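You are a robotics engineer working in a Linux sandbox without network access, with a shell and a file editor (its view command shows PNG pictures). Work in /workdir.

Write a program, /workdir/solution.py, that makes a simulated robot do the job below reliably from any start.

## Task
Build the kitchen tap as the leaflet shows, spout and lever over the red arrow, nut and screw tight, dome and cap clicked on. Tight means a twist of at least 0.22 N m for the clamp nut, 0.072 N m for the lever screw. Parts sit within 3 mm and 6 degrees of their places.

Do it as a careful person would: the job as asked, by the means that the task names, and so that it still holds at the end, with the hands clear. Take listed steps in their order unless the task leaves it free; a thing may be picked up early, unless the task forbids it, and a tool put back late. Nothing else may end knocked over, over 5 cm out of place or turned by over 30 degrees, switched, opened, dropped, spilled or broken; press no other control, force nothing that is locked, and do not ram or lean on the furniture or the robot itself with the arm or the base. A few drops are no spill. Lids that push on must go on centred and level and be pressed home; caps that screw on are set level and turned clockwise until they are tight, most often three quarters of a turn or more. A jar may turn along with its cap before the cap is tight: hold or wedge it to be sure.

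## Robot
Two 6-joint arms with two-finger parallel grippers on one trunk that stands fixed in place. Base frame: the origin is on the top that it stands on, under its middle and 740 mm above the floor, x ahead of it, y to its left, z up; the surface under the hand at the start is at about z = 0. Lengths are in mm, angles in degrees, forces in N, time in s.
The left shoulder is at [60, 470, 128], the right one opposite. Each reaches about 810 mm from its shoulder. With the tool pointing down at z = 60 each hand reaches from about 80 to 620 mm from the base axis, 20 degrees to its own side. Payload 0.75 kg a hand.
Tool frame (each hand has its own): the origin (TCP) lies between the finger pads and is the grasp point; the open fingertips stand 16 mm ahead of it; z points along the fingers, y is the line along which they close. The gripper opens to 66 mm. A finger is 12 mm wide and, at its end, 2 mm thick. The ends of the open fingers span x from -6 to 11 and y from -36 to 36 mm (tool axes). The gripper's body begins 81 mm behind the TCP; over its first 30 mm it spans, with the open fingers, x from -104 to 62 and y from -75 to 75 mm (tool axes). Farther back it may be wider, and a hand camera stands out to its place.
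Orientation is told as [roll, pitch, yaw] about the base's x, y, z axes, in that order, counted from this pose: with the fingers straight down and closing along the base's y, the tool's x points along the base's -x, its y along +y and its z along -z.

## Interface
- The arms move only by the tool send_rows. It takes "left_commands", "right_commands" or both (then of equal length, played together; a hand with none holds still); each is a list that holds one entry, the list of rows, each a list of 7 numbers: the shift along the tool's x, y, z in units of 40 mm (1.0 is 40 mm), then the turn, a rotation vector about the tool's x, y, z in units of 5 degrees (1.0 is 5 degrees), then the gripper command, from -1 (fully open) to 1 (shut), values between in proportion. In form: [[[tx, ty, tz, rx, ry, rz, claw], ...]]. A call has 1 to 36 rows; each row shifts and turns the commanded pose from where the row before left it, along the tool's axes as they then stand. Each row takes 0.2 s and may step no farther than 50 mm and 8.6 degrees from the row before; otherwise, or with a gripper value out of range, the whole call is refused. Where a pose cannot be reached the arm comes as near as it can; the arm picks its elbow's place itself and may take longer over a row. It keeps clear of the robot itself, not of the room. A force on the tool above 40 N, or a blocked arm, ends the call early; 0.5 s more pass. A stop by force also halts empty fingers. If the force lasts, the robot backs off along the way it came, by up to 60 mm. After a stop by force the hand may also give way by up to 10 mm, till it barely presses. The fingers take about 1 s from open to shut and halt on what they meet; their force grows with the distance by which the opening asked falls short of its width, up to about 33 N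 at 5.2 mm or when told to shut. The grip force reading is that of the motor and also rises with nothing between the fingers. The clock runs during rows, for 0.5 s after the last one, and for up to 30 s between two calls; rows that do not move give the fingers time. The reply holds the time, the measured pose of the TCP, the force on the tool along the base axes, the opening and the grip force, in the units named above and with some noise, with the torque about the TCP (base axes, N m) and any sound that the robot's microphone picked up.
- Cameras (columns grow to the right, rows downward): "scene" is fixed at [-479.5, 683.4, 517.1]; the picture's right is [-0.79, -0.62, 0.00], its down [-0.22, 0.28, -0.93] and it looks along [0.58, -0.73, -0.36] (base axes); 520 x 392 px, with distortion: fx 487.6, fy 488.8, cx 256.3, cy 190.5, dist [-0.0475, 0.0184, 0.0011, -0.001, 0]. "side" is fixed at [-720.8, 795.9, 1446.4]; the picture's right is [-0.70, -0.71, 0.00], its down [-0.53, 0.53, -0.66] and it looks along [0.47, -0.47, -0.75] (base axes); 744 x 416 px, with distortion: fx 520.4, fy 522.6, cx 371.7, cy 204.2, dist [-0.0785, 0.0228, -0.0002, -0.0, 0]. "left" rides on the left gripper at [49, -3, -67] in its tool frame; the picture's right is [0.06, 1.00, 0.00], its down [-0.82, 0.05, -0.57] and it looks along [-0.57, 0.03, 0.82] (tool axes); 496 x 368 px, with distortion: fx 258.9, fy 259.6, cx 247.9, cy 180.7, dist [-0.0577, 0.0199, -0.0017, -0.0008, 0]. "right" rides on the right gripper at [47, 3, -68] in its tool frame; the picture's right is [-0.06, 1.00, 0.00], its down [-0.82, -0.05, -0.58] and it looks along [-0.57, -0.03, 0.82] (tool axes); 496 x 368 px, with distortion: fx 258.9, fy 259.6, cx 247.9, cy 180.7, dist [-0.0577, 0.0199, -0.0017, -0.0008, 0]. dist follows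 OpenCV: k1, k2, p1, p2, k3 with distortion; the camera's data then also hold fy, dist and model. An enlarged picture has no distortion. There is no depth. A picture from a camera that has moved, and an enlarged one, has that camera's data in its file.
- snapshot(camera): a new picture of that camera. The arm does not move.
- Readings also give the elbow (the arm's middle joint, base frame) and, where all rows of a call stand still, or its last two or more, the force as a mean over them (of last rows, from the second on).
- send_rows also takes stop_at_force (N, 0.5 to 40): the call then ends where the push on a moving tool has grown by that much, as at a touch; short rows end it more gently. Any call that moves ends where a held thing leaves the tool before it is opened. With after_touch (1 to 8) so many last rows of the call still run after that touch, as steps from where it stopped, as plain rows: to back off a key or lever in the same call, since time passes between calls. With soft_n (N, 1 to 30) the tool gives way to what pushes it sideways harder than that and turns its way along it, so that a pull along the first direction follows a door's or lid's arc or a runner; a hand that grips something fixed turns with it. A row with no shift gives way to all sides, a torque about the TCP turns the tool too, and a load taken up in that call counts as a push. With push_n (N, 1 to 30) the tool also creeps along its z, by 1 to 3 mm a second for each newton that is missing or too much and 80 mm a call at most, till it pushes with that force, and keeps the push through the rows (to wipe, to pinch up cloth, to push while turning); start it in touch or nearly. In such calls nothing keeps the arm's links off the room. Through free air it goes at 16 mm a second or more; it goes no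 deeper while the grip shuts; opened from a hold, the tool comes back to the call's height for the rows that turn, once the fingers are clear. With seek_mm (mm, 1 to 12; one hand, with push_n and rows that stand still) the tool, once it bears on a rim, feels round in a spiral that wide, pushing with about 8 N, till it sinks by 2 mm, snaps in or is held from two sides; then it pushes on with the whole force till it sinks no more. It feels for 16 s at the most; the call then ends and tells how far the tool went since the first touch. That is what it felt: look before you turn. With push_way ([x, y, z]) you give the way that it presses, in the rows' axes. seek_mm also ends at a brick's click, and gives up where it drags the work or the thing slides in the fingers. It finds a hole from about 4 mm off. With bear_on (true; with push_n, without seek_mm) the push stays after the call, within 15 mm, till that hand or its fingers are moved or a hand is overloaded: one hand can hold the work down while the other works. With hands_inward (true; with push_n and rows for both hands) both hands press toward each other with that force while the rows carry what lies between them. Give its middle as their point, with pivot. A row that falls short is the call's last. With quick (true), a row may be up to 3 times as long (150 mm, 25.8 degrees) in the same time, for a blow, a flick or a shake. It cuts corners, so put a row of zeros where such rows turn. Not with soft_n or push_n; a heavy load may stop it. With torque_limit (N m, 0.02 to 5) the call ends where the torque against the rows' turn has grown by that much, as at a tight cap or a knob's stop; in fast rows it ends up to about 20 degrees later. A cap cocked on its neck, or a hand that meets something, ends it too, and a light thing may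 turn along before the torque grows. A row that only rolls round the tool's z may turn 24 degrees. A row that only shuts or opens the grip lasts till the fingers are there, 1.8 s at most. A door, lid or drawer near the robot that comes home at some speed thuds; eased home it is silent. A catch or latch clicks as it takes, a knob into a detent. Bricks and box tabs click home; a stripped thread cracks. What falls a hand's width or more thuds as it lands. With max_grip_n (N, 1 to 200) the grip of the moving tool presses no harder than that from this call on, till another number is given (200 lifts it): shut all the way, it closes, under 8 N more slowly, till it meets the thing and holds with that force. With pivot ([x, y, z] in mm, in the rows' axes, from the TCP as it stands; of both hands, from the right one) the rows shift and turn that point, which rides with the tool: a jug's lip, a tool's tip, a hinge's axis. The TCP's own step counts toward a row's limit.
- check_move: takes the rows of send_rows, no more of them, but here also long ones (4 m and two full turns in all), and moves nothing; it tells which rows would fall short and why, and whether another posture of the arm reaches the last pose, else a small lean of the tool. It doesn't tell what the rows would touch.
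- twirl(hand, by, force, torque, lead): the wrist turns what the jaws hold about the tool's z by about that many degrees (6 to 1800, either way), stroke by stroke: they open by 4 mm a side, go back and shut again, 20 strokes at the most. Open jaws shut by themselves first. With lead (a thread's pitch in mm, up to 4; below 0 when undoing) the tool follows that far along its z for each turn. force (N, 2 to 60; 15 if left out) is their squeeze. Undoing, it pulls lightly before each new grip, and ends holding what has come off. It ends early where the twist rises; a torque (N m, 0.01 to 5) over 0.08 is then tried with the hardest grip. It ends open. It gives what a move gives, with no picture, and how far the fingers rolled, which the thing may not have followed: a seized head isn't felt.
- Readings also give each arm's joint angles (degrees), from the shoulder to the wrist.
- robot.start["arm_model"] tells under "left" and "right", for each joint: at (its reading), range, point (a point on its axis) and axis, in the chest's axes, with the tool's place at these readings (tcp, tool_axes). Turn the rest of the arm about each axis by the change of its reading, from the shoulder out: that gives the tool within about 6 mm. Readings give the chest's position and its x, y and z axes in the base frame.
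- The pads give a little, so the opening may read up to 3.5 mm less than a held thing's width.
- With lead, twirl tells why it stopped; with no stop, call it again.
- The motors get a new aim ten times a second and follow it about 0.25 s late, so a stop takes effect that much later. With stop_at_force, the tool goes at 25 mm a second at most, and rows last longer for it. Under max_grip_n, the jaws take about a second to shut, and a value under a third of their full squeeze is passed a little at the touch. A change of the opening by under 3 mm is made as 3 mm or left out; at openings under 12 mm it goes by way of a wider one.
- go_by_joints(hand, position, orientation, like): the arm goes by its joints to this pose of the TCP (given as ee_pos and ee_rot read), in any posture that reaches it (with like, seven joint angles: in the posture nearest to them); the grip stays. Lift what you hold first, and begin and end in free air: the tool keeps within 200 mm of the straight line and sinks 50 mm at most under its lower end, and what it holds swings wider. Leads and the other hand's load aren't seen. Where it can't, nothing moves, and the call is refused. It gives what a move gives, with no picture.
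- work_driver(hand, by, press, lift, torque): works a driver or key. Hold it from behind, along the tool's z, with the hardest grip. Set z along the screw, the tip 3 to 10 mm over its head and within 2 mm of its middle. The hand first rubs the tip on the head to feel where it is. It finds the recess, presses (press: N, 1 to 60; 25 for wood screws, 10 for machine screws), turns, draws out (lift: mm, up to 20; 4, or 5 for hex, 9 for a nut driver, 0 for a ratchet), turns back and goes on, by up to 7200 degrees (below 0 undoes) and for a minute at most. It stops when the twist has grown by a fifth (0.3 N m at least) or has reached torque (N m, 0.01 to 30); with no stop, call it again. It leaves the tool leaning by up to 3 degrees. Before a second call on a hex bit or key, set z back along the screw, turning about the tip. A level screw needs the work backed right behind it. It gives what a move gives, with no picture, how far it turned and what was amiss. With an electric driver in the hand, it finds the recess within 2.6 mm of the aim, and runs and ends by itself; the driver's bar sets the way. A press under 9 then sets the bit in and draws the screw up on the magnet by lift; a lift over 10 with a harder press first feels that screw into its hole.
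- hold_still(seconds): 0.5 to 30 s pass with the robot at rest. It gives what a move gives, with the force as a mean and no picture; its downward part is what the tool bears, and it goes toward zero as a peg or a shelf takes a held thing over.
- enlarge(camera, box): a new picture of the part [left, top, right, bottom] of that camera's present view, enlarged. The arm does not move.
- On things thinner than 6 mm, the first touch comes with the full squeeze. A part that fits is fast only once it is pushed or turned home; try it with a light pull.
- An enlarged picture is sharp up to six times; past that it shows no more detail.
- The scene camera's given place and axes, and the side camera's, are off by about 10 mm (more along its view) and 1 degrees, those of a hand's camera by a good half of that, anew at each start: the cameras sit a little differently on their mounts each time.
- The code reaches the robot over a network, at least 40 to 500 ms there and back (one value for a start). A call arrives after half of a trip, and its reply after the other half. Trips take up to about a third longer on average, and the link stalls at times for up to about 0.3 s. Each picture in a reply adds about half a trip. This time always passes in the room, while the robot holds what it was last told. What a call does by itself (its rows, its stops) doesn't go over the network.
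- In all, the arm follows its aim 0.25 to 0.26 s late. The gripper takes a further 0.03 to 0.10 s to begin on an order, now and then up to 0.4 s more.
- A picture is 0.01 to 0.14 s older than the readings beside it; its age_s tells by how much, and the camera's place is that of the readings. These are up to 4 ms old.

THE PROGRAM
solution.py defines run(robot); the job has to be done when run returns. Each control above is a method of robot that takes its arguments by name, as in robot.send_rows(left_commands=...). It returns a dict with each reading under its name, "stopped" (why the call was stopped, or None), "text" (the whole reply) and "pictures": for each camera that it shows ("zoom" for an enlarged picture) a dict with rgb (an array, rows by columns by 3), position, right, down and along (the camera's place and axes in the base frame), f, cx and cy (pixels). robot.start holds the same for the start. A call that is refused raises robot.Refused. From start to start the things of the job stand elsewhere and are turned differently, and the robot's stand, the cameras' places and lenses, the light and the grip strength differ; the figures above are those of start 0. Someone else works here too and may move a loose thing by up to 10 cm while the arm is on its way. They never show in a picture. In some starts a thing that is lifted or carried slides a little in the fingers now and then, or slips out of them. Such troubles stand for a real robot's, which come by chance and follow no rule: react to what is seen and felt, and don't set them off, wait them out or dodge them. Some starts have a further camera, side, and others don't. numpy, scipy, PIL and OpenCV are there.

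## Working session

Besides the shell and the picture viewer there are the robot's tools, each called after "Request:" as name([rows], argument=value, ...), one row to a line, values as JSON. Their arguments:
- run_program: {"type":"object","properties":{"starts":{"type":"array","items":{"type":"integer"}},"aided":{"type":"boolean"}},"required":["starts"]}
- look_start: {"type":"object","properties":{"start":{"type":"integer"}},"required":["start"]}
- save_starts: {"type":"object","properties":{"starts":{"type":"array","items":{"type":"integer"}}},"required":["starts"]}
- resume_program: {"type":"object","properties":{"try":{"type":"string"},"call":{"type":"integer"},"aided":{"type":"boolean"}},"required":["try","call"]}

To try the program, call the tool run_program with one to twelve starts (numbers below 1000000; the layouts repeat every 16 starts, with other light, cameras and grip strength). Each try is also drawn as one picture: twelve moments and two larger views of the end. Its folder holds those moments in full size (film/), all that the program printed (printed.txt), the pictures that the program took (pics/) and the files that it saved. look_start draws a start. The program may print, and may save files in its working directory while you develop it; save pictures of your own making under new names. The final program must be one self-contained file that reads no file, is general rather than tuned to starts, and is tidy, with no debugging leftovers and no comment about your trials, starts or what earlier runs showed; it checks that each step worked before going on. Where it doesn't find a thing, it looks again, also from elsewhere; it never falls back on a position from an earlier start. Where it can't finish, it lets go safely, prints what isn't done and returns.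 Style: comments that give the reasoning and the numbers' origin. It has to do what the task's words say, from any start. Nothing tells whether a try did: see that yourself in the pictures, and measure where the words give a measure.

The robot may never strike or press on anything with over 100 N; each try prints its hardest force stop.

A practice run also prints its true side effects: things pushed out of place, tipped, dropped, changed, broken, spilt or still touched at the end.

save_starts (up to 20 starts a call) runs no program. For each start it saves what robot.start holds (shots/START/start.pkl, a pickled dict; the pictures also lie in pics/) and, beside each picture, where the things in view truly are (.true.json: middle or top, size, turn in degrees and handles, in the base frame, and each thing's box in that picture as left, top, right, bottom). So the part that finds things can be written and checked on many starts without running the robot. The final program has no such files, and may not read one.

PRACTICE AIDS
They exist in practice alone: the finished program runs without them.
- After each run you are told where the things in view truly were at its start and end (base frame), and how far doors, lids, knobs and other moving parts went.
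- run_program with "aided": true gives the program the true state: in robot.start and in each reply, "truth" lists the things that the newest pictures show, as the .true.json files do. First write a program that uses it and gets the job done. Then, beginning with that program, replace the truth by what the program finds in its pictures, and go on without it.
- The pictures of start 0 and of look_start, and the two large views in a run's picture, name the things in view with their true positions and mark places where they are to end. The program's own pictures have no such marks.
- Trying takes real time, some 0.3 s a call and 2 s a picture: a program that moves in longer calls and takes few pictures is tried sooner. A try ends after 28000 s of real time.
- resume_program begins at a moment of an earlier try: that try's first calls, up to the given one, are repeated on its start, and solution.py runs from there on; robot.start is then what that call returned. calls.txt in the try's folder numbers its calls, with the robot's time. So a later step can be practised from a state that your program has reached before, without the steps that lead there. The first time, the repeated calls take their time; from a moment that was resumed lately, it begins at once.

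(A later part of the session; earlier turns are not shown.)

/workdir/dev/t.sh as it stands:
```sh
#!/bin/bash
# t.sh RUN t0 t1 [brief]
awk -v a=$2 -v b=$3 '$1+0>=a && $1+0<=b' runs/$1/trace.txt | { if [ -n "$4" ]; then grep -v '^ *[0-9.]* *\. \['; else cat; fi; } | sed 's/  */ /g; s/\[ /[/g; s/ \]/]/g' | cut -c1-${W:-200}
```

```bash
cd /workdir && cat src/75_survey.py src/80_handling.py
```

```text
# ---------------------------------------------------------------- finding the parts

LYING = [0.7, 0.7, 10, 10, 10, 1.5]  # how far a part on the bench may be from a guess: degrees, then mm
LEANING = [5, 5, 10, 10, 10, 3]


def same_way(part, T, like):
    """Of the poses in which the part looks the same as in T, the one turned most like the other."""
    angle = swing(T[:3, 2], T[:3, 0], like[:3, 0])
    return T @ turn(Z * (angle - (wrap(angle, part.period) if part.period else 0)))


def over(place, part, T):
    """A pose shifted level till the part's mark is over a place."""
    return shift((place - apply(T, part.mark)) * [1, 1, 0]) @ T


def fit_screw(view, guesses, reach):
    """A lying screw's edges mirror the bench, but its thread and facets stand out as a patch of fine detail."""
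    view = view.reduced(guesses[0][:3, 3], SCREW.detail)
    overlay = Overlay(view, view.camera, SCREW.outline, view.fingers())
    span, shown = int(reach / SCREW.detail), 1 - overlay.hidden
    detail = cv2.GaussianBlur(((overlay.image - cv2.GaussianBlur(overlay.image, (0, 0), 1.2)) ** 2).sum(-1), (0, 0), 1)
    detail = np.pad(detail / (detail + 36 * max(0.1, np.median(detail))), span)
    likeness, best = 0, guesses[0]
    for T in guesses:
        drawn = view.mask_of([apply(overlay.to_camera @ T, solid) for solid in SCREW.solids])
        apart = cv2.distanceTransform(1 - drawn, cv2.DIST_L2, 3)
        core, ground = (apart < 1.5) * shown, (np.abs(apart - 6) < 4) * shown
        if core.sum() > 400:  # a third of it
            x, y, w, h = cv2.boundingRect(core | ground)
            pattern = (core / core.sum() - ground / ground.sum())[y:y + h, x:x + w].astype(np.float32)
            votes = cv2.matchTemplate(detail[y:y + h + 2 * span, x:x + w + 2 * span], pattern, cv2.TM_CCORR)
            _, score, _, at = cv2.minMaxLoc(votes)
            if score > likeness:
                mark = apply(T, SCREW.mark)
                likeness, best = score, over(view.on_level(view.project(mark) + at - span, mark[2]), SCREW, T)
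    fit = refine([overlay], best, best, [0.7, 0.7, 4, 0.5, 0.5, 0.5], (3, 2, 1.5))
    return fit._replace(share=min(1.4 * likeness, fit.share + 0.2))  # scaled to match the other parts' shares


def stripes(view, poses):
    """How plainly the spout's tube shows at each pose: its back mirrors the ceiling, its flanks the bench."""
    light, scores = np.where(view.fingers(SPOUT), np.nan, np.log(view.smooth()[..., 0] + 3)), []
    for T in poses:
        tube = T @ SPOUT.pieces[1].frame
        spine = apply(tube, grid(0, 0, np.arange(50, 170, 4)))
        sight = unit(view.camera[:3, 3] - spine)
        back, aside = spine + 10 * unit(sight + Z), unit(np.cross(tube[:3, 2], sight))
        at = view.project(back[:, None] + aside[:, None] * np.arange(-11.5, 12)[:, None]).astype(np.float32)
        left, near, far, right = cv2.remap(light, at, None, cv2.INTER_LINEAR, borderValue=np.nan).reshape(-1, 4, 6).mean(2).T
        contrast = np.tanh(2 * (near - left)) + np.tanh(2 * (far - right))
        scores.append(np.nansum(contrast) / 2 / len(spine))
    return np.array(scores)


def swung(part, T, yaws):
    """The pose turned by each of these angles about the upright through the part's mark."""
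    return [over(apply(T, part.mark), part, turn(Z * yaw) @ T) for yaw in yaws]


def aimed(view, T, reach):
    """The spout's pose, turned onto the stripe of its tube; the outline alone may settle on a highlight."""
    poses = swung(SPOUT, T, np.arange(-reach, reach + 0.1, 0.5))
    scores = stripes(view, poses)
    return poses[scores.argmax()] if scores.max() > 0.3 else None


def with_heading(view, part, T):
    """The pose, if the picture also shows which way the part points, or else None."""
    if part.toppled(T):
        return T
    if part is SPOUT:
        return aimed(view, T, 15)
    if part is CARTRIDGE:
        poses = [T @ turn(Z * yaw) for yaw in range(0, 360, 90)]  # the stem is square
        keys = [view.mask_of([apply(inv(view.camera) @ P, part.solids[-1])]) for P in poses]
        redness = np.array([(key * (np.log(view.smooth() + 3) @ RED)).sum() / (key.sum() + 1) for key in keys])
        return poses[redness.argmax()] if redness.max() > max(0, np.sort(redness)[-2]) + 0.2 else None
    if part is LEVER:
        counts = [fit_part(view, part, [T @ turn(Z * yaw)], 1, LYING).count for yaw in (0, 120, 240)]
        return T if counts[0] > max(counts[1:]) + 18 else None
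    return T


def fit_lying(view, part, guesses):
    if part is SCREW:
        return fit_screw(view, guesses, 10)
    reach, spread = (0.8 * part.span, LEANING) if part.toppled(guesses[0]) else (10, LYING)
    if part is SPOUT and spread is LYING:
        guesses = [guesses[k] for k in np.argsort(-stripes(view, guesses))[:6]]
    fit = fit_part(view, part, guesses, reach, LYING)
    return max([fit] + [fit_part(view, part, [shift(Z * rise) @ fit.pose], 5, spread) for rise in (-3, 3)], key=worth)


def fit_leaning(view, part, T):
    """The pose of a part that lies about as in T, but has one side up on something."""
    level = T[2, 3] - part.span * lean(T) / 115  # a part that tips on its rim rises by its radius times the angle
    tilts = [shift(Z * (level + part.span * angle / 115)) @ turn(compass(way) * angle)
             for angle in (8, 16) for way in range(0, 360, 30)]
    guesses = [over(apply(T, part.mark), part, tilt @ turn(Z * heading(T))) for tilt in tilts]
    fit = max((fit_part(view, part, guesses[k::3], 15, LEANING) for k in range(3)), key=worth)
    return fit_part(view, part, [fit.pose @ turn(Z * yaw) for yaw in (0, -5, 5, -10, 10)], 3, LEANING)


def best_of(view, fits):
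    """The part whose fit is best, and that fit. Parts are taken to lean only if none fits well as it is."""
    if max(fit.share for _, fit in fits) < 0.7:
        leaning = [(part, fit_leaning(view, part, fit.pose)) for part, fit in fits if lean(fit.pose) < 45]
        fits = fits + [(part, fit) for part, fit in leaning if fit.share > 0.7]
    return max(fits, key=lambda item: item[1].share * (item[1].count > 20))


def identify(view, place, parts, lost=None):
    """Which of these parts lies at a place, and how, or None. The rings are much alike, so the best match counts."""
    def fit_as(part, rests):
        long = part in (SPOUT, LEVER) or 45 < lean(rests[0]) < 135
        yaws = range(0, 360, 5) if long else range(0, part.period or 1, 10)
        return fit_lying(view, part, [T for rest in rests for T in swung(part, over(place, part, shift(place) @ rest), yaws)])

    ways = {part: [part.rests] + [[fall] for fall in part.falls if part is lost] for part in parts}
    part, fit = best_of(view, [(part, max((fit_as(part, rests) for rests in ways[part]), key=worth)) for part in parts])
    return (part, fit.pose) if fit.share > 0.62 and fit.count > 20 else None


def extent(part):
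    """How far round its mark a picture has to reach to tell what the part is and how it is turned."""
    return {SPOUT: 130, LEVER: 90, SCREW: 22}.get(part, 42)


class Survey(Cell):
    """Finds the parts: pictures from high up give leads, and a closer look settles each."""

    def __init__(self, robot):
        super().__init__(robot)
        self.bench_top = None  # where on the bench a part can lie
        self.first_seen = {}

    @property
    def fitter(self):
        """Only the nearer arm reaches the top of the tap with its fingers upright."""
        return self.nearest(self.stand[:3, 3])[0]

    def on_tap(self, part):
        T = self.places.get(part)
        return T is not None and np.linalg.norm((T - self.stand)[:2, 3]) < 5 and T[2, 3] > SLAB_TOP - 3

    def forget(self, part):
        self.last_seen[part] = self.places.pop(part)[:3, 3]

    def lose(self, part, why):
        self.forget(part)
        raise Trouble(f"the {part.name} {why}")

    def solids(self, places):
        return ([apply(T, solid) for part, T in places.items() for solid in part.solids]
                + [apply(self.stand, piece.hull) for piece in (SLAB, BODY)])

    def map_bench(self):
        self.first_seen = self.places | self.first_seen
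        clutter, self.bench_top = map_clutter(self.overviews, self.solids(self.first_seen), self.body)
        rests = [np.r_[T[:2, 3], -3] for T in self.first_seen.values() if T[2, 3] > 9]  # hidden under raised parts
        self.clutter = np.vstack([clutter] + rests)

    def lead(self, part, places, tried):
        """The first of these places that is untried and has room for the part, or None."""
        room = self.room(clutter=part is SCREW)  # the larger parts count as clutter themselves till they are found
        for place in places:
            x, y, level = apply(inv(self.stand), place)
            if (self.bench_top[tuple(((place[:2] - BENCH_CORNER) / CUBE[:2]).astype(int))]
                    and SLAB.holds([(x, y, 1)])[0] == (level > 0) and math.hypot(x, y) > BODY_RADIUS + part.span / 2
                    and min(np.linalg.norm(place - arm.chain.shoulder) for arm in self.arms) < 680  # in reach
                    and room.distance(place + grid(0, 0, np.arange(12, 61, 4))).min() > 10
                    and all(np.linalg.norm(place - other) > 12 for other in tried)):
                return place
        return None

    def inspect(self, place, sought):
        """Look closely at a place, from several sides if need be, and note whichever part lies there."""
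        misses, loose = 0, [part for part in PARTS if not self.on_tap(part)]
        for slant in (0, -12, 10, -22, 20):
            distances = np.arange(170 + extent(sought), 420, 50)
            middle = place + Z * sought.mark.clip(0)
            if misses < 2 and (arm := self.face(middle, distances, [PLUMB + slant])):
                view = arm.look(middle, extent(sought))
                part, T = identify(view, place, loose, sought if sought in self.first_seen else None) or (None, None)
                if part is None or part.toppled(T) and self.room(part, clutter=False).distance(T[:3, 3]) < 10:
                    misses += 1
                elif extent(part) != extent(sought):
                    sought = part
                elif (T := with_heading(view, part, T)) is not None:
                    self.places[part] = T
                    return

    def search(self, parts, views, tried, levels=(0,)):
        likely = {}
        for part in (part for part in parts if part not in self.places):
            scored = list(likely_places(views, part, levels))
            if part in self.first_seen and part.falls:
                scored += changed_places(views, self.solids(self.places), self.room())
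            likely[part] = [place for _, place in sorted(scored, key=lambda item: -item[0])]
        for _ in range(4):
            leads = [(part, place) for part in likely
                     if part not in self.places and (place := self.lead(part, likely[part], tried)) is not None]
            for part, place in sorted(leads, key=lambda lead: -lead[1][1]):  # one arm's side, then the other's
                if part not in self.places and all(np.linalg.norm(place - other) > 12 for other in tried):
                    tried.append(place)
                    self.last_seen.setdefault(part, place)
                    self.inspect(place, part)
        if self.places.keys() - self.first_seen.keys() - {SCREW}:
            self.map_bench()

    def locate(self, part):
        """If a part is missing, look where it last was, then round the tap, then over all the bench."""
        near, tap = self.last_seen.get(part, self.stand[:3, 3])[:2], self.stand[:2, 3]
        around, tried = 130 * compass(np.arange(45, 360, 90))[:, :2], []
        for spots in ([near], near + around, tap + around, LOOKOUTS, LOOKOUTS * [1, 1.3] + [-60, 0]):
            if part not in self.places:
                self.search([part], self.scan(spots), tried, (0, SLAB_TOP))
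        return part in self.places

    def survey(self):
        large = [part for part in PARTS if part is not SCREW]
        self.map_bench()
        self.search(large, self.details, [])
        for part in large:
            self.locate(part)
        # From above, anything may be as tall as the driver; views from the side tell its true height.
        tall = self.clutter[(self.clutter[:, 2] == 10 * CUBE[2]) & (np.abs(self.clutter[:, 1]) < 440)]
        for _ in range(3):
            if len(tall):
                same = np.linalg.norm(tall - tall[np.abs(tall[:, 1]).argmin()], axis=1) < 140
                middle, tall = tall[same].mean(0), tall[~same]
                self.overviews += self.tour(self.nearest(middle)[0], middle, (260, 330), (-15, 5), 4)
        self.map_bench()
        self.search([SCREW], self.details, [])
        self.locate(SCREW)

    def relook(self, arm, part):
        """Fit a part afresh from where the arm is."""
        T = self.places[part]
        view = arm.look(apply(T, part.corners), 10)
        yaws = (0, -5, 5, -10, 10, -15, 15) if part.period or part is SCREW else (0,)
        _, fit = best_of(view, [(part, fit_lying(view, part, swung(part, T, yaws)))])
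        if part is CAP and part.toppled(T):  # only its bore tells its two faces apart
            flipped = fit_lying(view, part, [fit.pose @ lying(8.5, 180)])
            fit = flipped if flipped.count > fit.count + 12 else fit
        if fit.share < 0.5:
            self.lose(part, "is not where it was")
        self.places[part] = same_way(part, fit.pose, T)
        if np.linalg.norm(rotvec(inv(T) @ self.places[part])) > 10:
            raise Trouble(f"the {part.name} has turned")


# ---------------------------------------------------------------- taking parts and putting them down

HOVER = 45  # from this far above its grip, the hand's camera sees a part whole, above the fingers
OFF_AXIS = 1.0  # what gets turned is held this near the wrist's axis, just inside the fingertips' edge
HELD = np.array([4, 4, 4, 2, 2, 2])  # how far a part may settle in the fingers: degrees, then mm


def grip_on(part, yaw, pitch):
    """The tool's pose in the part's frame."""
    aside, waist = OFF_AXIS if part in (NUT, SCREW) else TIP[0], part.waist
    if abs(pitch) > 30 and part is not SCREW:  # the corner of a slanted fingertip reaches farther
        waist += 3 if abs(pitch) < 120 else -3
    return shift(Z * waist) @ attitude(yaw, pitch) @ shift((-aside, 0, part.bite - TIP[2]))


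def turns_for(part, T, to_fit):
    """How the fingers may be turned about the axis of a part that lies at T, and slant against it.

    To stand a part up, the hand leans one way as it takes it, and the other way as it puts it down.
    """
    if part is SCREW:
        pitches = (-42, -47) if to_fit else np.array([0, 12, -12, 24, -24, 36, -36]) - lean(T)
        turns = list(itertools.product(part.yaws, pitches))
        return turns + [(yaw + 180, -pitch) for yaw, pitch in turns if not to_fit]
    if part.toppled(T):
        turns = [(yaw, side * (lean(T) - slant)) for yaw in part.yaws for side in (1, -1) for slant in range(-10, 60, 5)]
        return [(yaw, pitch) for yaw, pitch in turns if not to_fit and abs((T @ attitude(yaw))[2, 1]) < 0.2
                and (part is not LEVER or attitude(yaw, pitch)[0, 2] > 0)]  # it is tipped over the end of its bar
    pitches = (0, 12, -12, 24, -24) if not to_fit else (0, 10, -10) if part is SPOUT else (0,)
    return list(itertools.product(part.yaws, pitches))


def slant_of(held):
    return lean(DOWN @ held)


class Handling(Survey):
    """Chooses grips, and takes parts and puts them down."""

    def __init__(self, robot):
        super().__init__(robot)
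        self.failures, self.dice = 0, np.random.default_rng(0)

    def ranked(self, options):
        """Options by their cost, which counts for less after each failure, so that others get their turn."""
        costs = [cost + self.dice.uniform(0, 4 * max(0, self.failures - 1)) for cost, _ in options]
        return [options[k][1] for k in np.argsort(costs, kind="stable")]

    def opening_for(self, part):
        return min(FULL_OPENING, part.span + 16)

    def grips(self, arm, part, T, room, to_fit):
        """The ways in which an arm can take a part lying at T, the roomiest first."""
        options = []
        for yaw, pitch in turns_for(part, T, to_fit):
            grip = grip_on(part, yaw, pitch)
            path = [arm.solve(shift(Z * rise) @ T @ grip, spare=5) for rise in (0, 20, HOVER)]
            if all(q is not None and abs(q[3]) < 80 for q in path):
                gap = min(room.gap(arm, q, self.opening_for(part), bench=False) for q in path)
                if gap > 1:
                    slant = 4 * abs(pitch) if to_fit or part.toppled(T) else lean(T @ grip @ DOWN)
                    awkward = slant / 4 + 30 * abs((T @ grip)[2, 1]) + max(0, 40 - path[-1][2]) / 4
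                    options.append((awkward + effort(arm.q, path[-1]) / 2 - min(gap, 14), grip))
        return self.ranked(options)

    def ways_to(self, arm, part, held, T, rise, period, room):
        """Poses like T, but for turns that don't matter, to which the arm can lower a part that it holds so."""
        options = []
        for yaw in range(0, 360, period or 15):
            goal = shift(T[:3, 3]) @ turn(Z * yaw) @ pose(T[:3, :3])
            path = [arm.solve(shift(Z * height) @ goal @ inv(held), spare=6) for height in (0, rise)]
            if all(q is not None and abs(q[3]) < 80 for q in path):
                load = load_of(part, held) if T[2, 3] < SLAB_TOP else None
                gap = min(room.gap(arm, q, self.opening_for(part), load, bench=False) for q in path)
                if gap > 6:
                    awkward = abs(path[0][5]) / 30 + abs(path[0][3]) / 15 + max(0, 45 - path[-1][2]) / 4
                    options.append((awkward - min(gap, 20), goal))
        return self.ranked(options)

    def level_with_top(self, part):
        """The part's height when its underside is level with the top of the tap as built before it."""
        tops = [other.seat + other.corners[:, 2].max() for other in before(part) if other is not SPOUT]
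        return max(tops + [BODY_TOP]) - part.corners[:, 2].min()

    def ways_home(self, part, held):
        rise = self.level_with_top(part) + 10 - part.seat
        return self.ways_to(self.fitter, part, held, self.home(part), rise, part.period, self.room(part, at_tap=True))

    def fitting_grip(self, part, T, room):
        """A grip by which the part can go straight from T onto the tap, or None."""
        grips = self.grips(self.fitter, part, T, room, True)[:8]
        return next((grip for grip in grips if self.ways_home(part, inv(grip))), None)

    def free_spots(self, arm, room, later):
        """Bare places on the bench that this arm shares with the fitting one, the roomiest first."""
        spots = grid(np.arange(90, 560, 10), np.arange(-400, 400, 10), 0)
        far = np.max([np.linalg.norm((spots - a.chain.shoulder)[:, :2], axis=1) for a in (arm, self.fitter)], 0)
        spots, far = spots[(far > 200) & (far < 570)], far[(far > 200) & (far < 570)]
        worth = sum(r.distance(spots + Z * 10, 60) + r.distance(spots + Z * 130, 110) / 2 for r in (room, later))
        worth -= far.clip(480) / 3 + np.linalg.norm(spots - self.stand[:3, 3], axis=1) / 20
        while len(spots):
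            best = spots[worth.argmax()]
            yield best
            apart = np.linalg.norm(spots - best, axis=1) > 35
            spots, worth = spots[apart], worth[apart]

    def staging_place(self, arm, part, held):
        """Where an arm that holds the part so can leave it for the fitting arm, or None."""
        room, later = self.room(part), self.room(part, before(part))
        for spot in itertools.islice(self.free_spots(arm, room, later), 12):
            goals = self.ways_to(arm, part, held, shift(spot) @ part.rests[0], HOVER, 0, room)
            for goal in goals[:1 if len(part.yaws) > 6 else None]:
                if self.fitting_grip(part, goal, later) is not None:
                    return goal
        return None

    def any_place(self, arm, part):
        """Where a part can be put down at all: as it should lie, or as near to that as the hand can lean."""
        room, rest = self.room(), part.rests[0]
        hangings = sorted((pose((attitude(0, pitch) @ arm.held)[:3, :3]) for pitch in range(-68, 69, 4)),
                          key=lambda T: abs(lean(T) - lean(rest)))
        for T in [rest] + [shift(-Z * apply(T, part.corners)[:, 2].min()) @ T for T in hangings]:
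            for spot in itertools.islice(self.free_spots(arm, room, room), 25):
                for goal in self.ways_to(arm, part, arm.held, shift(spot) @ T, HOVER, 0, room):
                    return goal
        raise Trouble(f"there is no place to put the {part.name} down")

    def put_aside(self, arm):
        goal = self.staging_place(arm, arm.part, arm.held)
        self.set_down(arm, self.any_place(arm, arm.part) if goal is None else goal)

    def bring(self, part):
        """Move a part to where the fitting arm can take it in the way that it has to go on."""
        T, room = self.places[part], self.room(part)
        ways = [(arm, grip) for arm in self.nearest(T[:3, 3]) for grip in self.grips(arm, part, T, room, False)[:8]]
        if not ways:
            self.lose(part, "lies where neither hand can take it")
        staged = (way for way in ways if self.staging_place(way[0], part, inv(way[1])) is not None)
        arm, grip = next(staged, min(ways, key=lambda way: slant_of(way[1])))
        self.take(arm, part, grip)
        self.put_aside(arm)

    def close_on(self, arm, part, grip):
        """Come down round a part from above it and shut the fingers."""
        T = self.places[part]
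        over_waist = part.span / 2 if lean(T) > 45 else min(part.corners[:, 2].max(), 48) - part.waist
        arm.settle(shift(Z * (over_waist + 8)) @ T @ grip, across=1.0)
        left = arm.sink(shift(Z * 0.5) @ T @ grip, TIP, 5, TOUCH)
        if left > part.bite:
            raise Trouble(f"the fingers do not get down round the {part.name}")
        arm.grip(0, max_grip_n=200)
        held = inv(arm.tool) @ self.places.pop(part)
        arm.part, arm.held, arm.slipped = part, shift(-Y * apply(held, Z * part.waist)[1]) @ held, False

    def take(self, arm, part, grip):
        arm.opening = self.opening_for(part)
        self.travel(arm, arm.solve(shift(Z * HOVER) @ self.places[part] @ grip))
        self.relook(arm, part)
        self.close_on(arm, part, grip)
        arm.lift(35)
        self.check_hold(arm)

    def check_hold(self, arm):
        """Measure how the part sits in the fingers; it may have slid or swung. Tells whether that showed."""
        part, T = arm.part, arm.tool @ arm.held
        if not arm.holding:
            raise Trouble(f"the {part.name} is not in the fingers")
        if slant_of(arm.held) > 33 and part is not SCREW:  # chrome shows few edges from the side
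            return False
        view = arm.look(apply(T, part.corners), 8)
        fit = fit_part(view, part, [T], 6, HELD / (2.5 if part is SCREW else 1))
        if fit.share < 0.7 and part is not SCREW:  # a screw looks the same when it swings towards the camera
            pivot = arm.tool @ shift(apply(arm.held, Z * part.waist))
            guesses = [pivot @ turn(Y * angle) @ inv(pivot) @ T for angle in range(-40, 41, 8)]
            moved = fit_part(view, part, guesses, 12, HELD)
            fit = moved if moved.share > 0.6 and worth(moved) > 1.4 * worth(fit) else fit
        sure = fit.share > 0.5 and fit.count > 25
        if sure:
            was, now = (apply(P, Z * part.waist) - view.camera[:3, 3] for P in (T, fit.pose))
            back = (unit(now) * np.linalg.norm(was) - now) * (part is SCREW)  # too small to show its distance
            arm.held = inv(arm.tool) @ shift(back) @ same_way(part, fit.pose, T)
        return sure

    def let_go(self, arm, rise=45):
        part = arm.part
        self.places[part], arm.part = arm.tool @ arm.held, None
        arm.relax()
        arm.grip(self.opening_for(part), max_grip_n=200)
        arm.lift(rise)

    def roll_over(self, arm):
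        """Tip a part that stands on its rim over onto its foot, letting it pivot between the fingertips."""
        part, T = arm.part, arm.tool @ arm.held
        axis, pads = unit(cross(T[:3, 2], Z)), TIP - Z * part.bite / 2
        rim = T[:3, 3] + cross(T[:3, 2], axis) * part.span / 2
        start = apply(arm.tool, pads)
        arm.grip(0, max_grip_n=4)
        for angle in np.arange(0, lean(T) - 20, 5):
            goal = rim + rot(axis * angle) @ (start - rim) - Z * 3
            arm.nudge((goal - apply(arm.tool, pads)).clip(-4, 4), point=pads)

    def set_down(self, arm, goal):
        part = arm.part
        self.hover(arm, goal @ inv(arm.held), 35)
        doubt = 5 if self.check_hold(arm) else 20
        arm.settle(shift(Z * doubt) @ goal @ inv(arm.held), arm.held[:3, 3], across=3)
        if arm.sink(shift(-Z) @ goal @ inv(arm.held), arm.held[:3, 3], 2, TOUCH - 1) > doubt + 3:
            self.clutter = np.vstack([self.clutter, goal[:3, 3]])  # something has been put there
            raise Trouble(f"the {part.name} does not get down to the bench")
        if part is DOME and lean(goal) > 45:  # top-heavy, it would fall back
            self.roll_over(arm)
        self.let_go(arm)
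        self.places[part] = shift((self.places[part] - goal)[:3, 3] * [1, 1, 0]) @ goal
        if abs(lean(goal) - lean(part.rests[0])) > 10:  # it has yet to be seen how it settled
            self.forget(part)

    def hover(self, arm, T, rise):
        """Go to above a pose, with the shoulder so far back that it need only come forward from there."""
        high, low = arm.solve(shift(Z * rise) @ T, 0), arm.solve(T, 0)
        if high is None or low is None:
            raise Trouble(f"the {arm.side} arm cannot get there")
        high[1] = min(high[1], low[1])
        self.travel(arm, high)
```

```bash
cd /workdir && cat src/46_parts.py; W=220 dev/t.sh 034_start110 440 596 brief
```

```text
# ---------------------------------------------------------------- the parts

class Prism:
    """A piece of a part, upright in its own frame: round (a radius) or flat-sided (corners).

    edges names those that show well. A chrome wall mirrors the bench, so its foot does not.
    """

    def __init__(self, section, low, high, edges, mix=ANY, hole=False, frame=np.eye(4)):
        self.low, self.high, self.edges, self.mix, self.hole, self.frame = low, high, edges, mix, hole, frame
        self.radius = section if np.isscalar(section) else None
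        self.corners = compass(np.arange(0, 360, 15)) * section if self.radius else section
        sides = np.roll(self.corners, -1, 0) - self.corners
        self.normals = unit(np.cross(sides, Z))
        if self.radius:
            angles = np.linspace(0, 360, 20 + 4 * int(section / 3), endpoint=False)
            self.rim = compass(angles) * section, compass(angles + 90), compass(angles)
        else:
            counts = np.clip(np.linalg.norm(sides, axis=1) / 3, 4, 40).astype(int)
            which, part = np.array([(k, (i + 0.5) / n) for k, n in enumerate(counts) for i in range(n)]).T
            which = which.astype(int)
            self.rim = self.corners[which] + sides[which] * part[:, None], unit(sides)[which], self.normals[which]

    @property
    def hull(self):
        return apply(self.frame, np.vstack([self.corners + Z * self.low, self.corners + Z * self.high]))

    def skin(self):
        """Points all over its wall and top."""
        heights = np.linspace(self.low, self.high, 2 + int((self.high - self.low) / 4))
        return apply(self.frame, np.vstack([self.rim[0] + Z * height for height in heights]
                                           + [self.rim[0] * share + Z * self.high for share in np.arange(0, 1, 0.125)]))

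    def holds(self, points):
        """Which points are inside; a margin of 0.15 mm keeps an edge from hiding itself."""
        local, margin = apply(inv(self.frame), points), -0.15 if self.hole else 0.15
        inside = (local[:, 2] > self.low + margin) & (local[:, 2] < self.high - margin)
        if self.radius:
            inside &= local[:, 0] ** 2 + local[:, 1] ** 2 < (self.radius - margin) ** 2
        else:
            inside[inside] = (local[inside] @ self.normals.T < (self.corners * self.normals).sum(1) - margin).all(1)
        return inside

    def outline(self, eye):
        eye, outline = apply(inv(self.frame), eye), Outline()
        points, along, outward = self.rim
        for name, height, facing in (("top", self.high, eye[2] > self.high), ("foot", self.low, eye[2] < self.low)):
            if name in self.edges:
                side = -outward if self.hole else outward
                between_faces = (((eye - points) * side).sum(1) > 0) == facing
                outline.add(points + Z * height, along, side, np.where(between_faces[:, None], ANY, self.mix))
        if "sides" in self.edges:
            count = int(np.clip((self.high - self.low) / min(2.5, (self.radius or 9) / 2.5), 4, 24))
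            if self.radius:
                outline.flanks(self.radius, self.low, self.high, eye, self.mix, count)
            else:
                facing = ((eye - self.corners) * self.normals).sum(1) > 0
                for corner in self.corners[facing != np.roll(facing, 1)]:
                    outline.line(corner + Z * self.low, corner + Z * self.high, corner - self.corners.mean(0),
                                 self.mix, count)
        outline.rows[:, :3] = outline.rows[:, :3] @ self.frame[:3, :3].T
        outline.rows[:, 0] += self.frame[:3, 3]
        return outline


def box(back, front, side):
    return np.array([(front, side, 0), (back, side, 0), (back, -side, 0), (front, -side, 0)], float)


def twelve_sided(radius):
    return compass(np.arange(15, 360, 30)) * radius


def lying(height, tilt=0, roll=0):
    """The pose of a part on the bench."""
    return shift(Z * height) @ turn(Y * tilt) @ turn(X * roll)


SIGHT_STEPS = np.r_[0.6, np.arange(1.5, 30, 1.5), np.arange(30, 120, 3)]


class Part:
    """A part in the frame it has on the tap: the origin under its hub, x along the arrow."""

    def __init__(self, name, pieces, seat, entry, grip, yaws=range(0, 360, 15), period=0, detail=0.25,
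                 rests=(lying(0),), falls=(), fallen=()):
        self.name, self.pieces = name, pieces
        self.seat, self.entry = seat, entry  # the origin's height when home, and where it first meets the tap
        self.span, self.waist, self.bite = grip  # its width and height where gripped; how far the tips reach past
        self.yaws = yaws  # the turns at which it can be gripped
        self.period = period  # the turn after which it looks the same again; 0 for a round part
        self.detail = detail  # mm to a pixel for fitting it
        self.rests, self.falls = list(rests), list(falls)  # how it is laid out; how else it may lie after a fall
        self.fallen = Part(name, fallen, seat, entry, grip) if fallen else self  # it shows other edges then
        self.mark = Z * (-5 if lean(rests[0]) > 45 else pieces[0].high)  # what it is sought by: its top, or its middle
        self.solids = [piece.hull for piece in pieces if not piece.hole]
        self.corners = np.vstack(self.solids)
        self.skin = np.vstack([piece.skin() for piece in pieces if not piece.hole])
        self.skin = self.skin[np.unique(np.round(self.skin / 3), axis=0, return_index=True)[1]]

    def toppled(self, T):
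        return lean(T) > 45 + lean(self.rests[0])

    def holds(self, points):
        inside = np.zeros(len(points), bool)
        for piece in self.pieces:
            inside[piece.holds(points)] = not piece.hole
        return inside

    def hides(self, points, eye):
        sight = points[:, None] + unit(eye - points)[:, None] * SIGHT_STEPS[:, None]
        return self.holds(sight.reshape(-1, 3)).reshape(sight.shape[:2]).any(1)

    def outline(self, eye):
        outline = Outline()
        outline.rows = np.concatenate([piece.outline(eye).rows for piece in self.pieces if piece.edges])
        return outline.keep(~self.hides(outline.points, eye))


BODY = Prism(BODY_RADIUS, SLAB_TOP, BODY_TOP, "")
SLAB = Prism(box(SLAB_BACK, SLAB_FRONT, SLAB_SIDE), 0, SLAB_TOP, "")
BASE_RING = Part("base ring", [
    Prism(28.0, 0, 10, "top"), Prism(22.6, 9.4, 10, "top", hole=True), Prism(21.45, 0, 9.15, "top", hole=True),
], seat=50, entry=124, grip=(54, 7, 4.5))
SPOUT = Part("spout", [
    Prism(25.9, 0, 48, "top"), Prism(9.5, 30, 175, "sides", frame=shift(Z * 16) @ turn(Y * 71.5)),
    Prism(10, 52, 80, "", frame=shift(X * 181)), Prism(21.3, 0, 48, "top", hole=True),
], seat=59, entry=124, grip=(50, 45, 3.5), yaws=(90, 270), period=360, detail=0.35,
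    rests=[lying(6.3, 14), lying(0)], falls=[lying(25, 5, 90), lying(25, 5, -90)], fallen=[
    Prism(25.9, 0, 48, "top foot sides"), Prism(9.5, 30, 175, "sides", frame=shift(Z * 16) @ turn(Y * 71.5)),
])
SLIP_RING = Part("slip ring", [
    Prism(26.0, 0, 5, "top foot"), Prism(21.4, 0, 5, "top", hole=True),
], seat=107, entry=124, grip=(50, 4.5, 3.5), rests=[lying(0), lying(12)])
CARTRIDGE = Part("cartridge", [
    Prism(17.5, 0, 33.5, "top foot sides"), Prism(12.1, 33.5, 48, "top foot sides"),
    Prism(box(-4.75, 4.75, 4.75), 48, 66, "top foot sides", YELLOW),
    Prism(box(-20.5, -17, 3), 23, 33, "top foot sides", RED),
], seat=91, entry=124, grip=(24, 42, 5), period=360, falls=[lying(17, 90)], fallen=[
    Prism(17.5, 0, 33.5, "top foot sides"), Prism(12.1, 33.5, 48, "top sides"), Prism(6, 48, 66, ""),
])
NUT = Part("clamp nut", [
    Prism(twelve_sided(24.4), 0, 14, "top foot sides", YELLOW), Prism(twelve_sided(13.35), 0, 14, "top", hole=True),
], seat=115, entry=124, grip=(47, 8, 5), yaws=range(0, 360, 30), period=30)
DOME = Part("dome", [
    Prism(27.9, 0, 17.9, "top"), Prism(24.8, 17, 23, "top"), Prism(14.3, 0, 25, "top", hole=True),
], seat=111.5, entry=129, grip=(54, 13, 5), falls=[lying(25, 180)], fallen=[
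    Prism(27.9, 0, 1, "foot"), Prism(25.7, 0, 1, "foot", hole=True), Prism(14.3, 24.5, 25, "foot", hole=True),
])
LEVER = Part("lever", [
    Prism(18.5, 0, 16.5, ""), Prism(17.6, 16, 18, "top"), Prism(box(17, 84.7, 8), 7, 13, "top"),
    Prism(box(17, 82.2, 5.6), 12, 15.5, "top"), Prism(2.8, 0, 18, "top", hole=True),
], seat=144, entry=157, grip=(37, 10, 5), yaws=(0, 30, 150, 180, 210, 330), period=360,
    rests=[lying(1.9, 6), lying(0)], falls=[lying(18, 178)], fallen=[
    Prism(18.0, 0, 18, "foot"), Prism(box(17, 84.7, 8), 10, 13, "foot"), Prism(box(17, 82.2, 5.6), 7.5, 11, "foot"),
    Prism(2.8, 13, 18, "foot", hole=True), Prism(box(-5.2, 5.2, 5.2), 0, 13, "foot", hole=True),
])
SCREW = Part("screw", [
    Prism(4.3, 0, 3, "foot sides"), Prism(3.55, 2.8, 4.1, "top"), Prism(2.3, -13.1, 0, "sides"),
    Prism(1.85, -13.8, -13.1, "foot"),
], seat=162, entry=171.3, grip=(8.6, 1.5, 2.6), yaws=(0, 12, -12), rests=[lying(4.2, 80)])
CAP = Part("cap", [
    Prism(10.95, 0, 8.5, "top foot sides"),
], seat=162, entry=166, grip=(22, 6.5, 4), detail=0.18, falls=[lying(10.5, 180), lying(10.6, 90)], fallen=[
    Prism(10.95, 0, 8.5, "top foot sides"), Prism(5.9, 0, 5, "foot", hole=True),
])
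PARTS = [BASE_RING, SPOUT, SLIP_RING, CARTRIDGE, NUT, DOME, LEVER, SCREW, CAP]  # in the leaflet's order


def before(part):
    return PARTS[:PARTS.index(part)]


def built_on(part):
    """The part together with what is on the tap before it, which hides some of its edges."""
    under = [(BODY, 0)] + [(piece, other.seat) for other in before(part) for piece in other.pieces if not piece.hole]
    whole = copy.copy(part)
    whole.pieces = part.pieces + [Prism(piece.radius or piece.corners, piece.low, piece.high, "",
                                        frame=shift(Z * (seat - part.seat)) @ piece.frame) for piece, seat in under]
    return whole


def fit_part(view, part, guesses, reach, spread):
    """The pose near any of the guesses at which the part's outline best matches the picture."""
    shape = part.fallen if part.toppled(guesses[0]) else part
    coarse, fine = (Overlay(v, v.camera, shape.outline, v.fingers(part))
                    for v in (view.reduced(guesses[0][:3, 3], part.detail * k) for k in (3, 1)))
    starts = sorted((coarse.slide(T, reach) + (T,) for T in guesses), key=lambda start: -start[1])[:3]
    fits = [refine([fine], refine([coarse], T, guess, spread, (3, 2)).pose, guess, spread) for T, _, guess in starts]
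    return max(fits + [refine([fine], guesses[0], guesses[0], spread)], key=worth)


def worth(fit):
    return fit.count * fit.share


def fit_on_tap(view, part, home):
    """The part's pose on the tap, where it may have stuck at any height above its seat."""
    rises = np.arange(-2, min(part.entry - part.seat, 30) + 4, 2)
    turns = [turn(Z * yaw) @ turn(Y * droop) for yaw in (range(-12, 13, 4) if part.period else (0,))
             for droop in ((0, 4) if part is LEVER else (0,))]  # the lever droops till its screw is tight
    guesses = [shift(Z * rise) @ home @ turned for rise in rises for turned in turns]
    return fit_part(view, built_on(part), [home] + guesses, 1.5, [3, 3, 10, 1, 1, 3])
 440.8 sink 105.0 n 3 miss [-0. 1.4 -0.5] [0.1 -0.3 -0.] F [2. -7. 7.]
 440.8 let_go(left,45) #314
 443.1 grip [66.] 200 w 66.0 F [1. -2. 2.] tip [274.5 6.1 106.]
 447.0 fit v128 slip ring Fit([271.9 9.7 106.5] h90.4 l1.9 s0.56 n48)
 447.0 RESULT slip ring [-0.3 0.1 -0.5] h-0.0 l1.9 ([280.0, 10.0, 109.0], 120.0, 2, [106.0, 113.0]) 
 447.0 ===== cartridge ([166.0, -90.0, 33.0], -102.0, 0, [0.0, 66.0]) #319
 447.0 locate(cartridge) #319
 447.0 locate -> True
 447.0 take(left,cartridge,[-3.6 1. 52.8] h-15.0 l180.0) #319
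 450.9 relook(left,cartridge) #320
 450.9 BEST v129 cartridge Fit([157.6 -91. -1.8] h-101.1 l0.4 s0.89 n178) mark [157.7 -91.3 31.7] true ([166.0, -90.0, 33.0], -102.0, 0, [0.0, 66.0]) [('cart', 0.89)]
 458.2 settle True 7 [0.9 -0.1 3.4] [-0.5 -0.1 -0.1]
 460.5 sink 35.7 n 3 miss [0.8 0.3 3.9] [-0.2 -0. -0.] F [1. -6. 3.]
 461.8 grip [0.] 200 w 32.8 F [0. -3. 2.] tip [158.5 -88.2 31.7]
 463.4 !! take the cartridge is not in the fingers
 463.4 recover() #333
 467.0 grip [42.8] 200 w 42.8 F [-2. 9. -2.] tip [157.6 -79.8 53.3]
 469.0 ===== cartridge ([139.0, -19.0, 17.0], 174.0, 90, [-6.0, 40.0]) #336
 469.0 locate(cartridge) #336
 477.8 search(.,.,.,(0,50.00)) #344
 477.8 inspect([135. -30. 0.],cartridge) #344
 480.3 BEST v135 cartridge Fit([135.5 -50.3 12.5] h-94.8 l90.1 s0.70 n68) mark [138.6 -16.9 12.4] true ([147.0, -20.0, 16.0], 174.0, 90, [-9.0, 42.0]) [('cart', 0.7), ('scre', 0.21), ('leve', 0.16)]
 480.3 heading [135.5 -50.3 12.5] h-94.8 l90.1
 480.3 locate -> True
 480.3 bring(cartridge) #346
 480.3 take(right,cartridge,[-7.5 0. 53.6] h180.0 l119.9) #346
 486.5 relook(right,cartridge) #347
 486.5 BEST v136 cartridge Fit([135.7 -50.1 14.6] h-95.9 l93.4 s0.70 n80) mark [138.7 -16.8 12.7] true ([147.0, -20.0, 16.0], 174.0, 90, [-9.0, 42.0]) [('cart', 0.7)]
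 491.2 settle True 4 [0.1 0.1 -1.] [0.2 -0.1 0.1]
 495.4 sink 8.3 n 5 miss [0.5 0.7 3.6] [0.2 0. -0.1] F [-1. -1. 0.]
 496.9 grip [0.] 200 w 22.2 F [-1. -7. 0.] tip [139.5 -5.9 2.7]
 498.3 hold change [0. 0. 0. 0. 0. 0.] w 22.2 true ([146.0, -21.0, 46.0], 173.0, 91, [20.0, 72.0])
 498.3 put_aside(right) #359
 498.3 set_down(right,[130. -70. 0.] h135.0 l0.0) #359
 508.9 hold change [0. 0. 0. 0. 0. 0.] w 22.2 true ([140.0, -70.0, 79.0], -88.0, 4, [44.0, 113.0])
 511.9 settle True 3 [-0.6 -0.3 -1.1] [0.1 -0.1 0.1]
 521.1 sink -1.0 n 12 miss [-0.4 -2.1 -1.9] [-0.5 -0.3 0.4] F [-1. -0. 7.]
 521.1 let_go(right) #376
 523.6 grip [40.] 200 w 40.2 F [1. 2. 0.] tip [124. -61.9 45.6]
 525.2 locate(cartridge) #379
 525.2 locate -> True
 525.2 take(left,cartridge,[-1.9 -3.2 52.8] h60.0 l180.0) #379
 537.0 relook(left,cartridge) #382
 537.0 BEST v137 cartridge Fit([132. -71.1 -1.7] h93.7 l0.3 s0.73 n149) mark [131.8 -71.2 31.8] true ([140.0, -69.0, 33.0], -89.0, 0, [0.0, 66.0]) [('cart', 0.73)]
 537.0 !! relook the cartridge has turned
 537.0 !! take the cartridge has turned
 537.0 recover() #383
 539.6 grip [49.8] 200 w 49.8 F [0. -4. 2.] tip [135. -63.7 100.7]
 541.8 ===== cartridge ([140.0, -69.0, 33.0], -89.0, 0, [0.0, 66.0]) #386
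 541.8 locate(cartridge) #386
 541.8 locate -> True
 541.8 take(left,cartridge,[-0. -3.7 52.8] h90.0 l180.0) #386
 543.4 relook(left,cartridge) #387
 543.4 BEST v138 cartridge Fit([132.3 -70.8 -1.4] h92.6 l0.3 s0.72 n144) mark [132.2 -70.9 32.1] true ([140.0, -69.0, 33.0], -89.0, 0, [0.0, 66.0]) [('cart', 0.72)]
 548.2 settle True 4 [0.4 -0.6 0.9] [-0.3 0.2 -0.1]
 550.5 sink 36.1 n 3 miss [0.6 0.8 -0.4] [0.1 -0.2 -0.1] F [0. -3. 2.]
 552.1 grip [0.] 200 w 22.6 F [-0. 3. 2.] tip [136.1 -70.2 33.7]
 553.6 fit v139 cartridge Fit([131.4 -65.8 26.8] h92.4 l1.3 s0.64 n89)
 553.6 fit v139 cartridge Fit([131.4 -65.8 26.8] h92.4 l1.3 s0.64 n89)
 553.6 hold change [0.1 -0. -0.3 0.1 0.3 0.5] w 22.6 true ([139.0, -65.0, 61.0], -89.0, 1, [27.0, 94.0])
 553.6 put_on(cartridge) #398
 557.8 fit v140 cartridge Fit([271.7 10.8 139.7] h91.8 l0.1 s0.67 n94)
 557.8 fit v140 cartridge Fit([271.7 10.8 139.7] h91.8 l0.1 s0.67 n93)
 557.8 hold change [0. 0.1 1.4 -0. -0.3 -0.6] w 22.6 true ([279.0, 13.0, 173.0], -91.0, 0, [140.0, 207.0])
 560.4 settle True 2 [-0.5 -0.1 -1.9] [0.1 -0. -0.6]
 560.4 fit v141 cartridge Fit([272.5 10.2 135.] h87.4 l0.1 s0.66 n93)
 560.4 fit v141 cartridge Fit([272.5 10.1 135.1] h87.2 l0.1 s0.67 n94)
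 560.4 hold change [-0. -0.1 -3.4 0.1 0. 0.1] w 22.6 true ([280.0, 12.0, 169.0], -92.0, 0, [136.0, 202.0])
 570.1 sink 119.0 n 12 miss [-0.3 0.3 0.5] [-0.4 -0.2 0.3] F [2. -3. 4.]
 576.4 sink 96.0 n 8 miss [-0.8 1. -6.] [1.4 0.7 -0.1] F [-0. 4. 26.]
 585.7 sink 89.0 n 12 miss [-0.7 0.7 -12.5] [0.8 0.4 -0.1] F [-0. 1. 34.]
 585.7 let_go(left,45) #435
 589.4 grip [40.] 200 w 39.6 F [2. -4. 4.] tip [275.1 9.1 136.6]
 593.0 fit v142 cartridge Fit([273.1 10. 103.7] h88.1 l2.2 s0.67 n96)
 593.0 RESULT cartridge [0. -1. 12.7] h-2.1 l2.2 ([280.0, 13.0, 137.0], -89.0, 2, [103.0, 171.0]) 
 593.0 tamp(cartridge) #440
```

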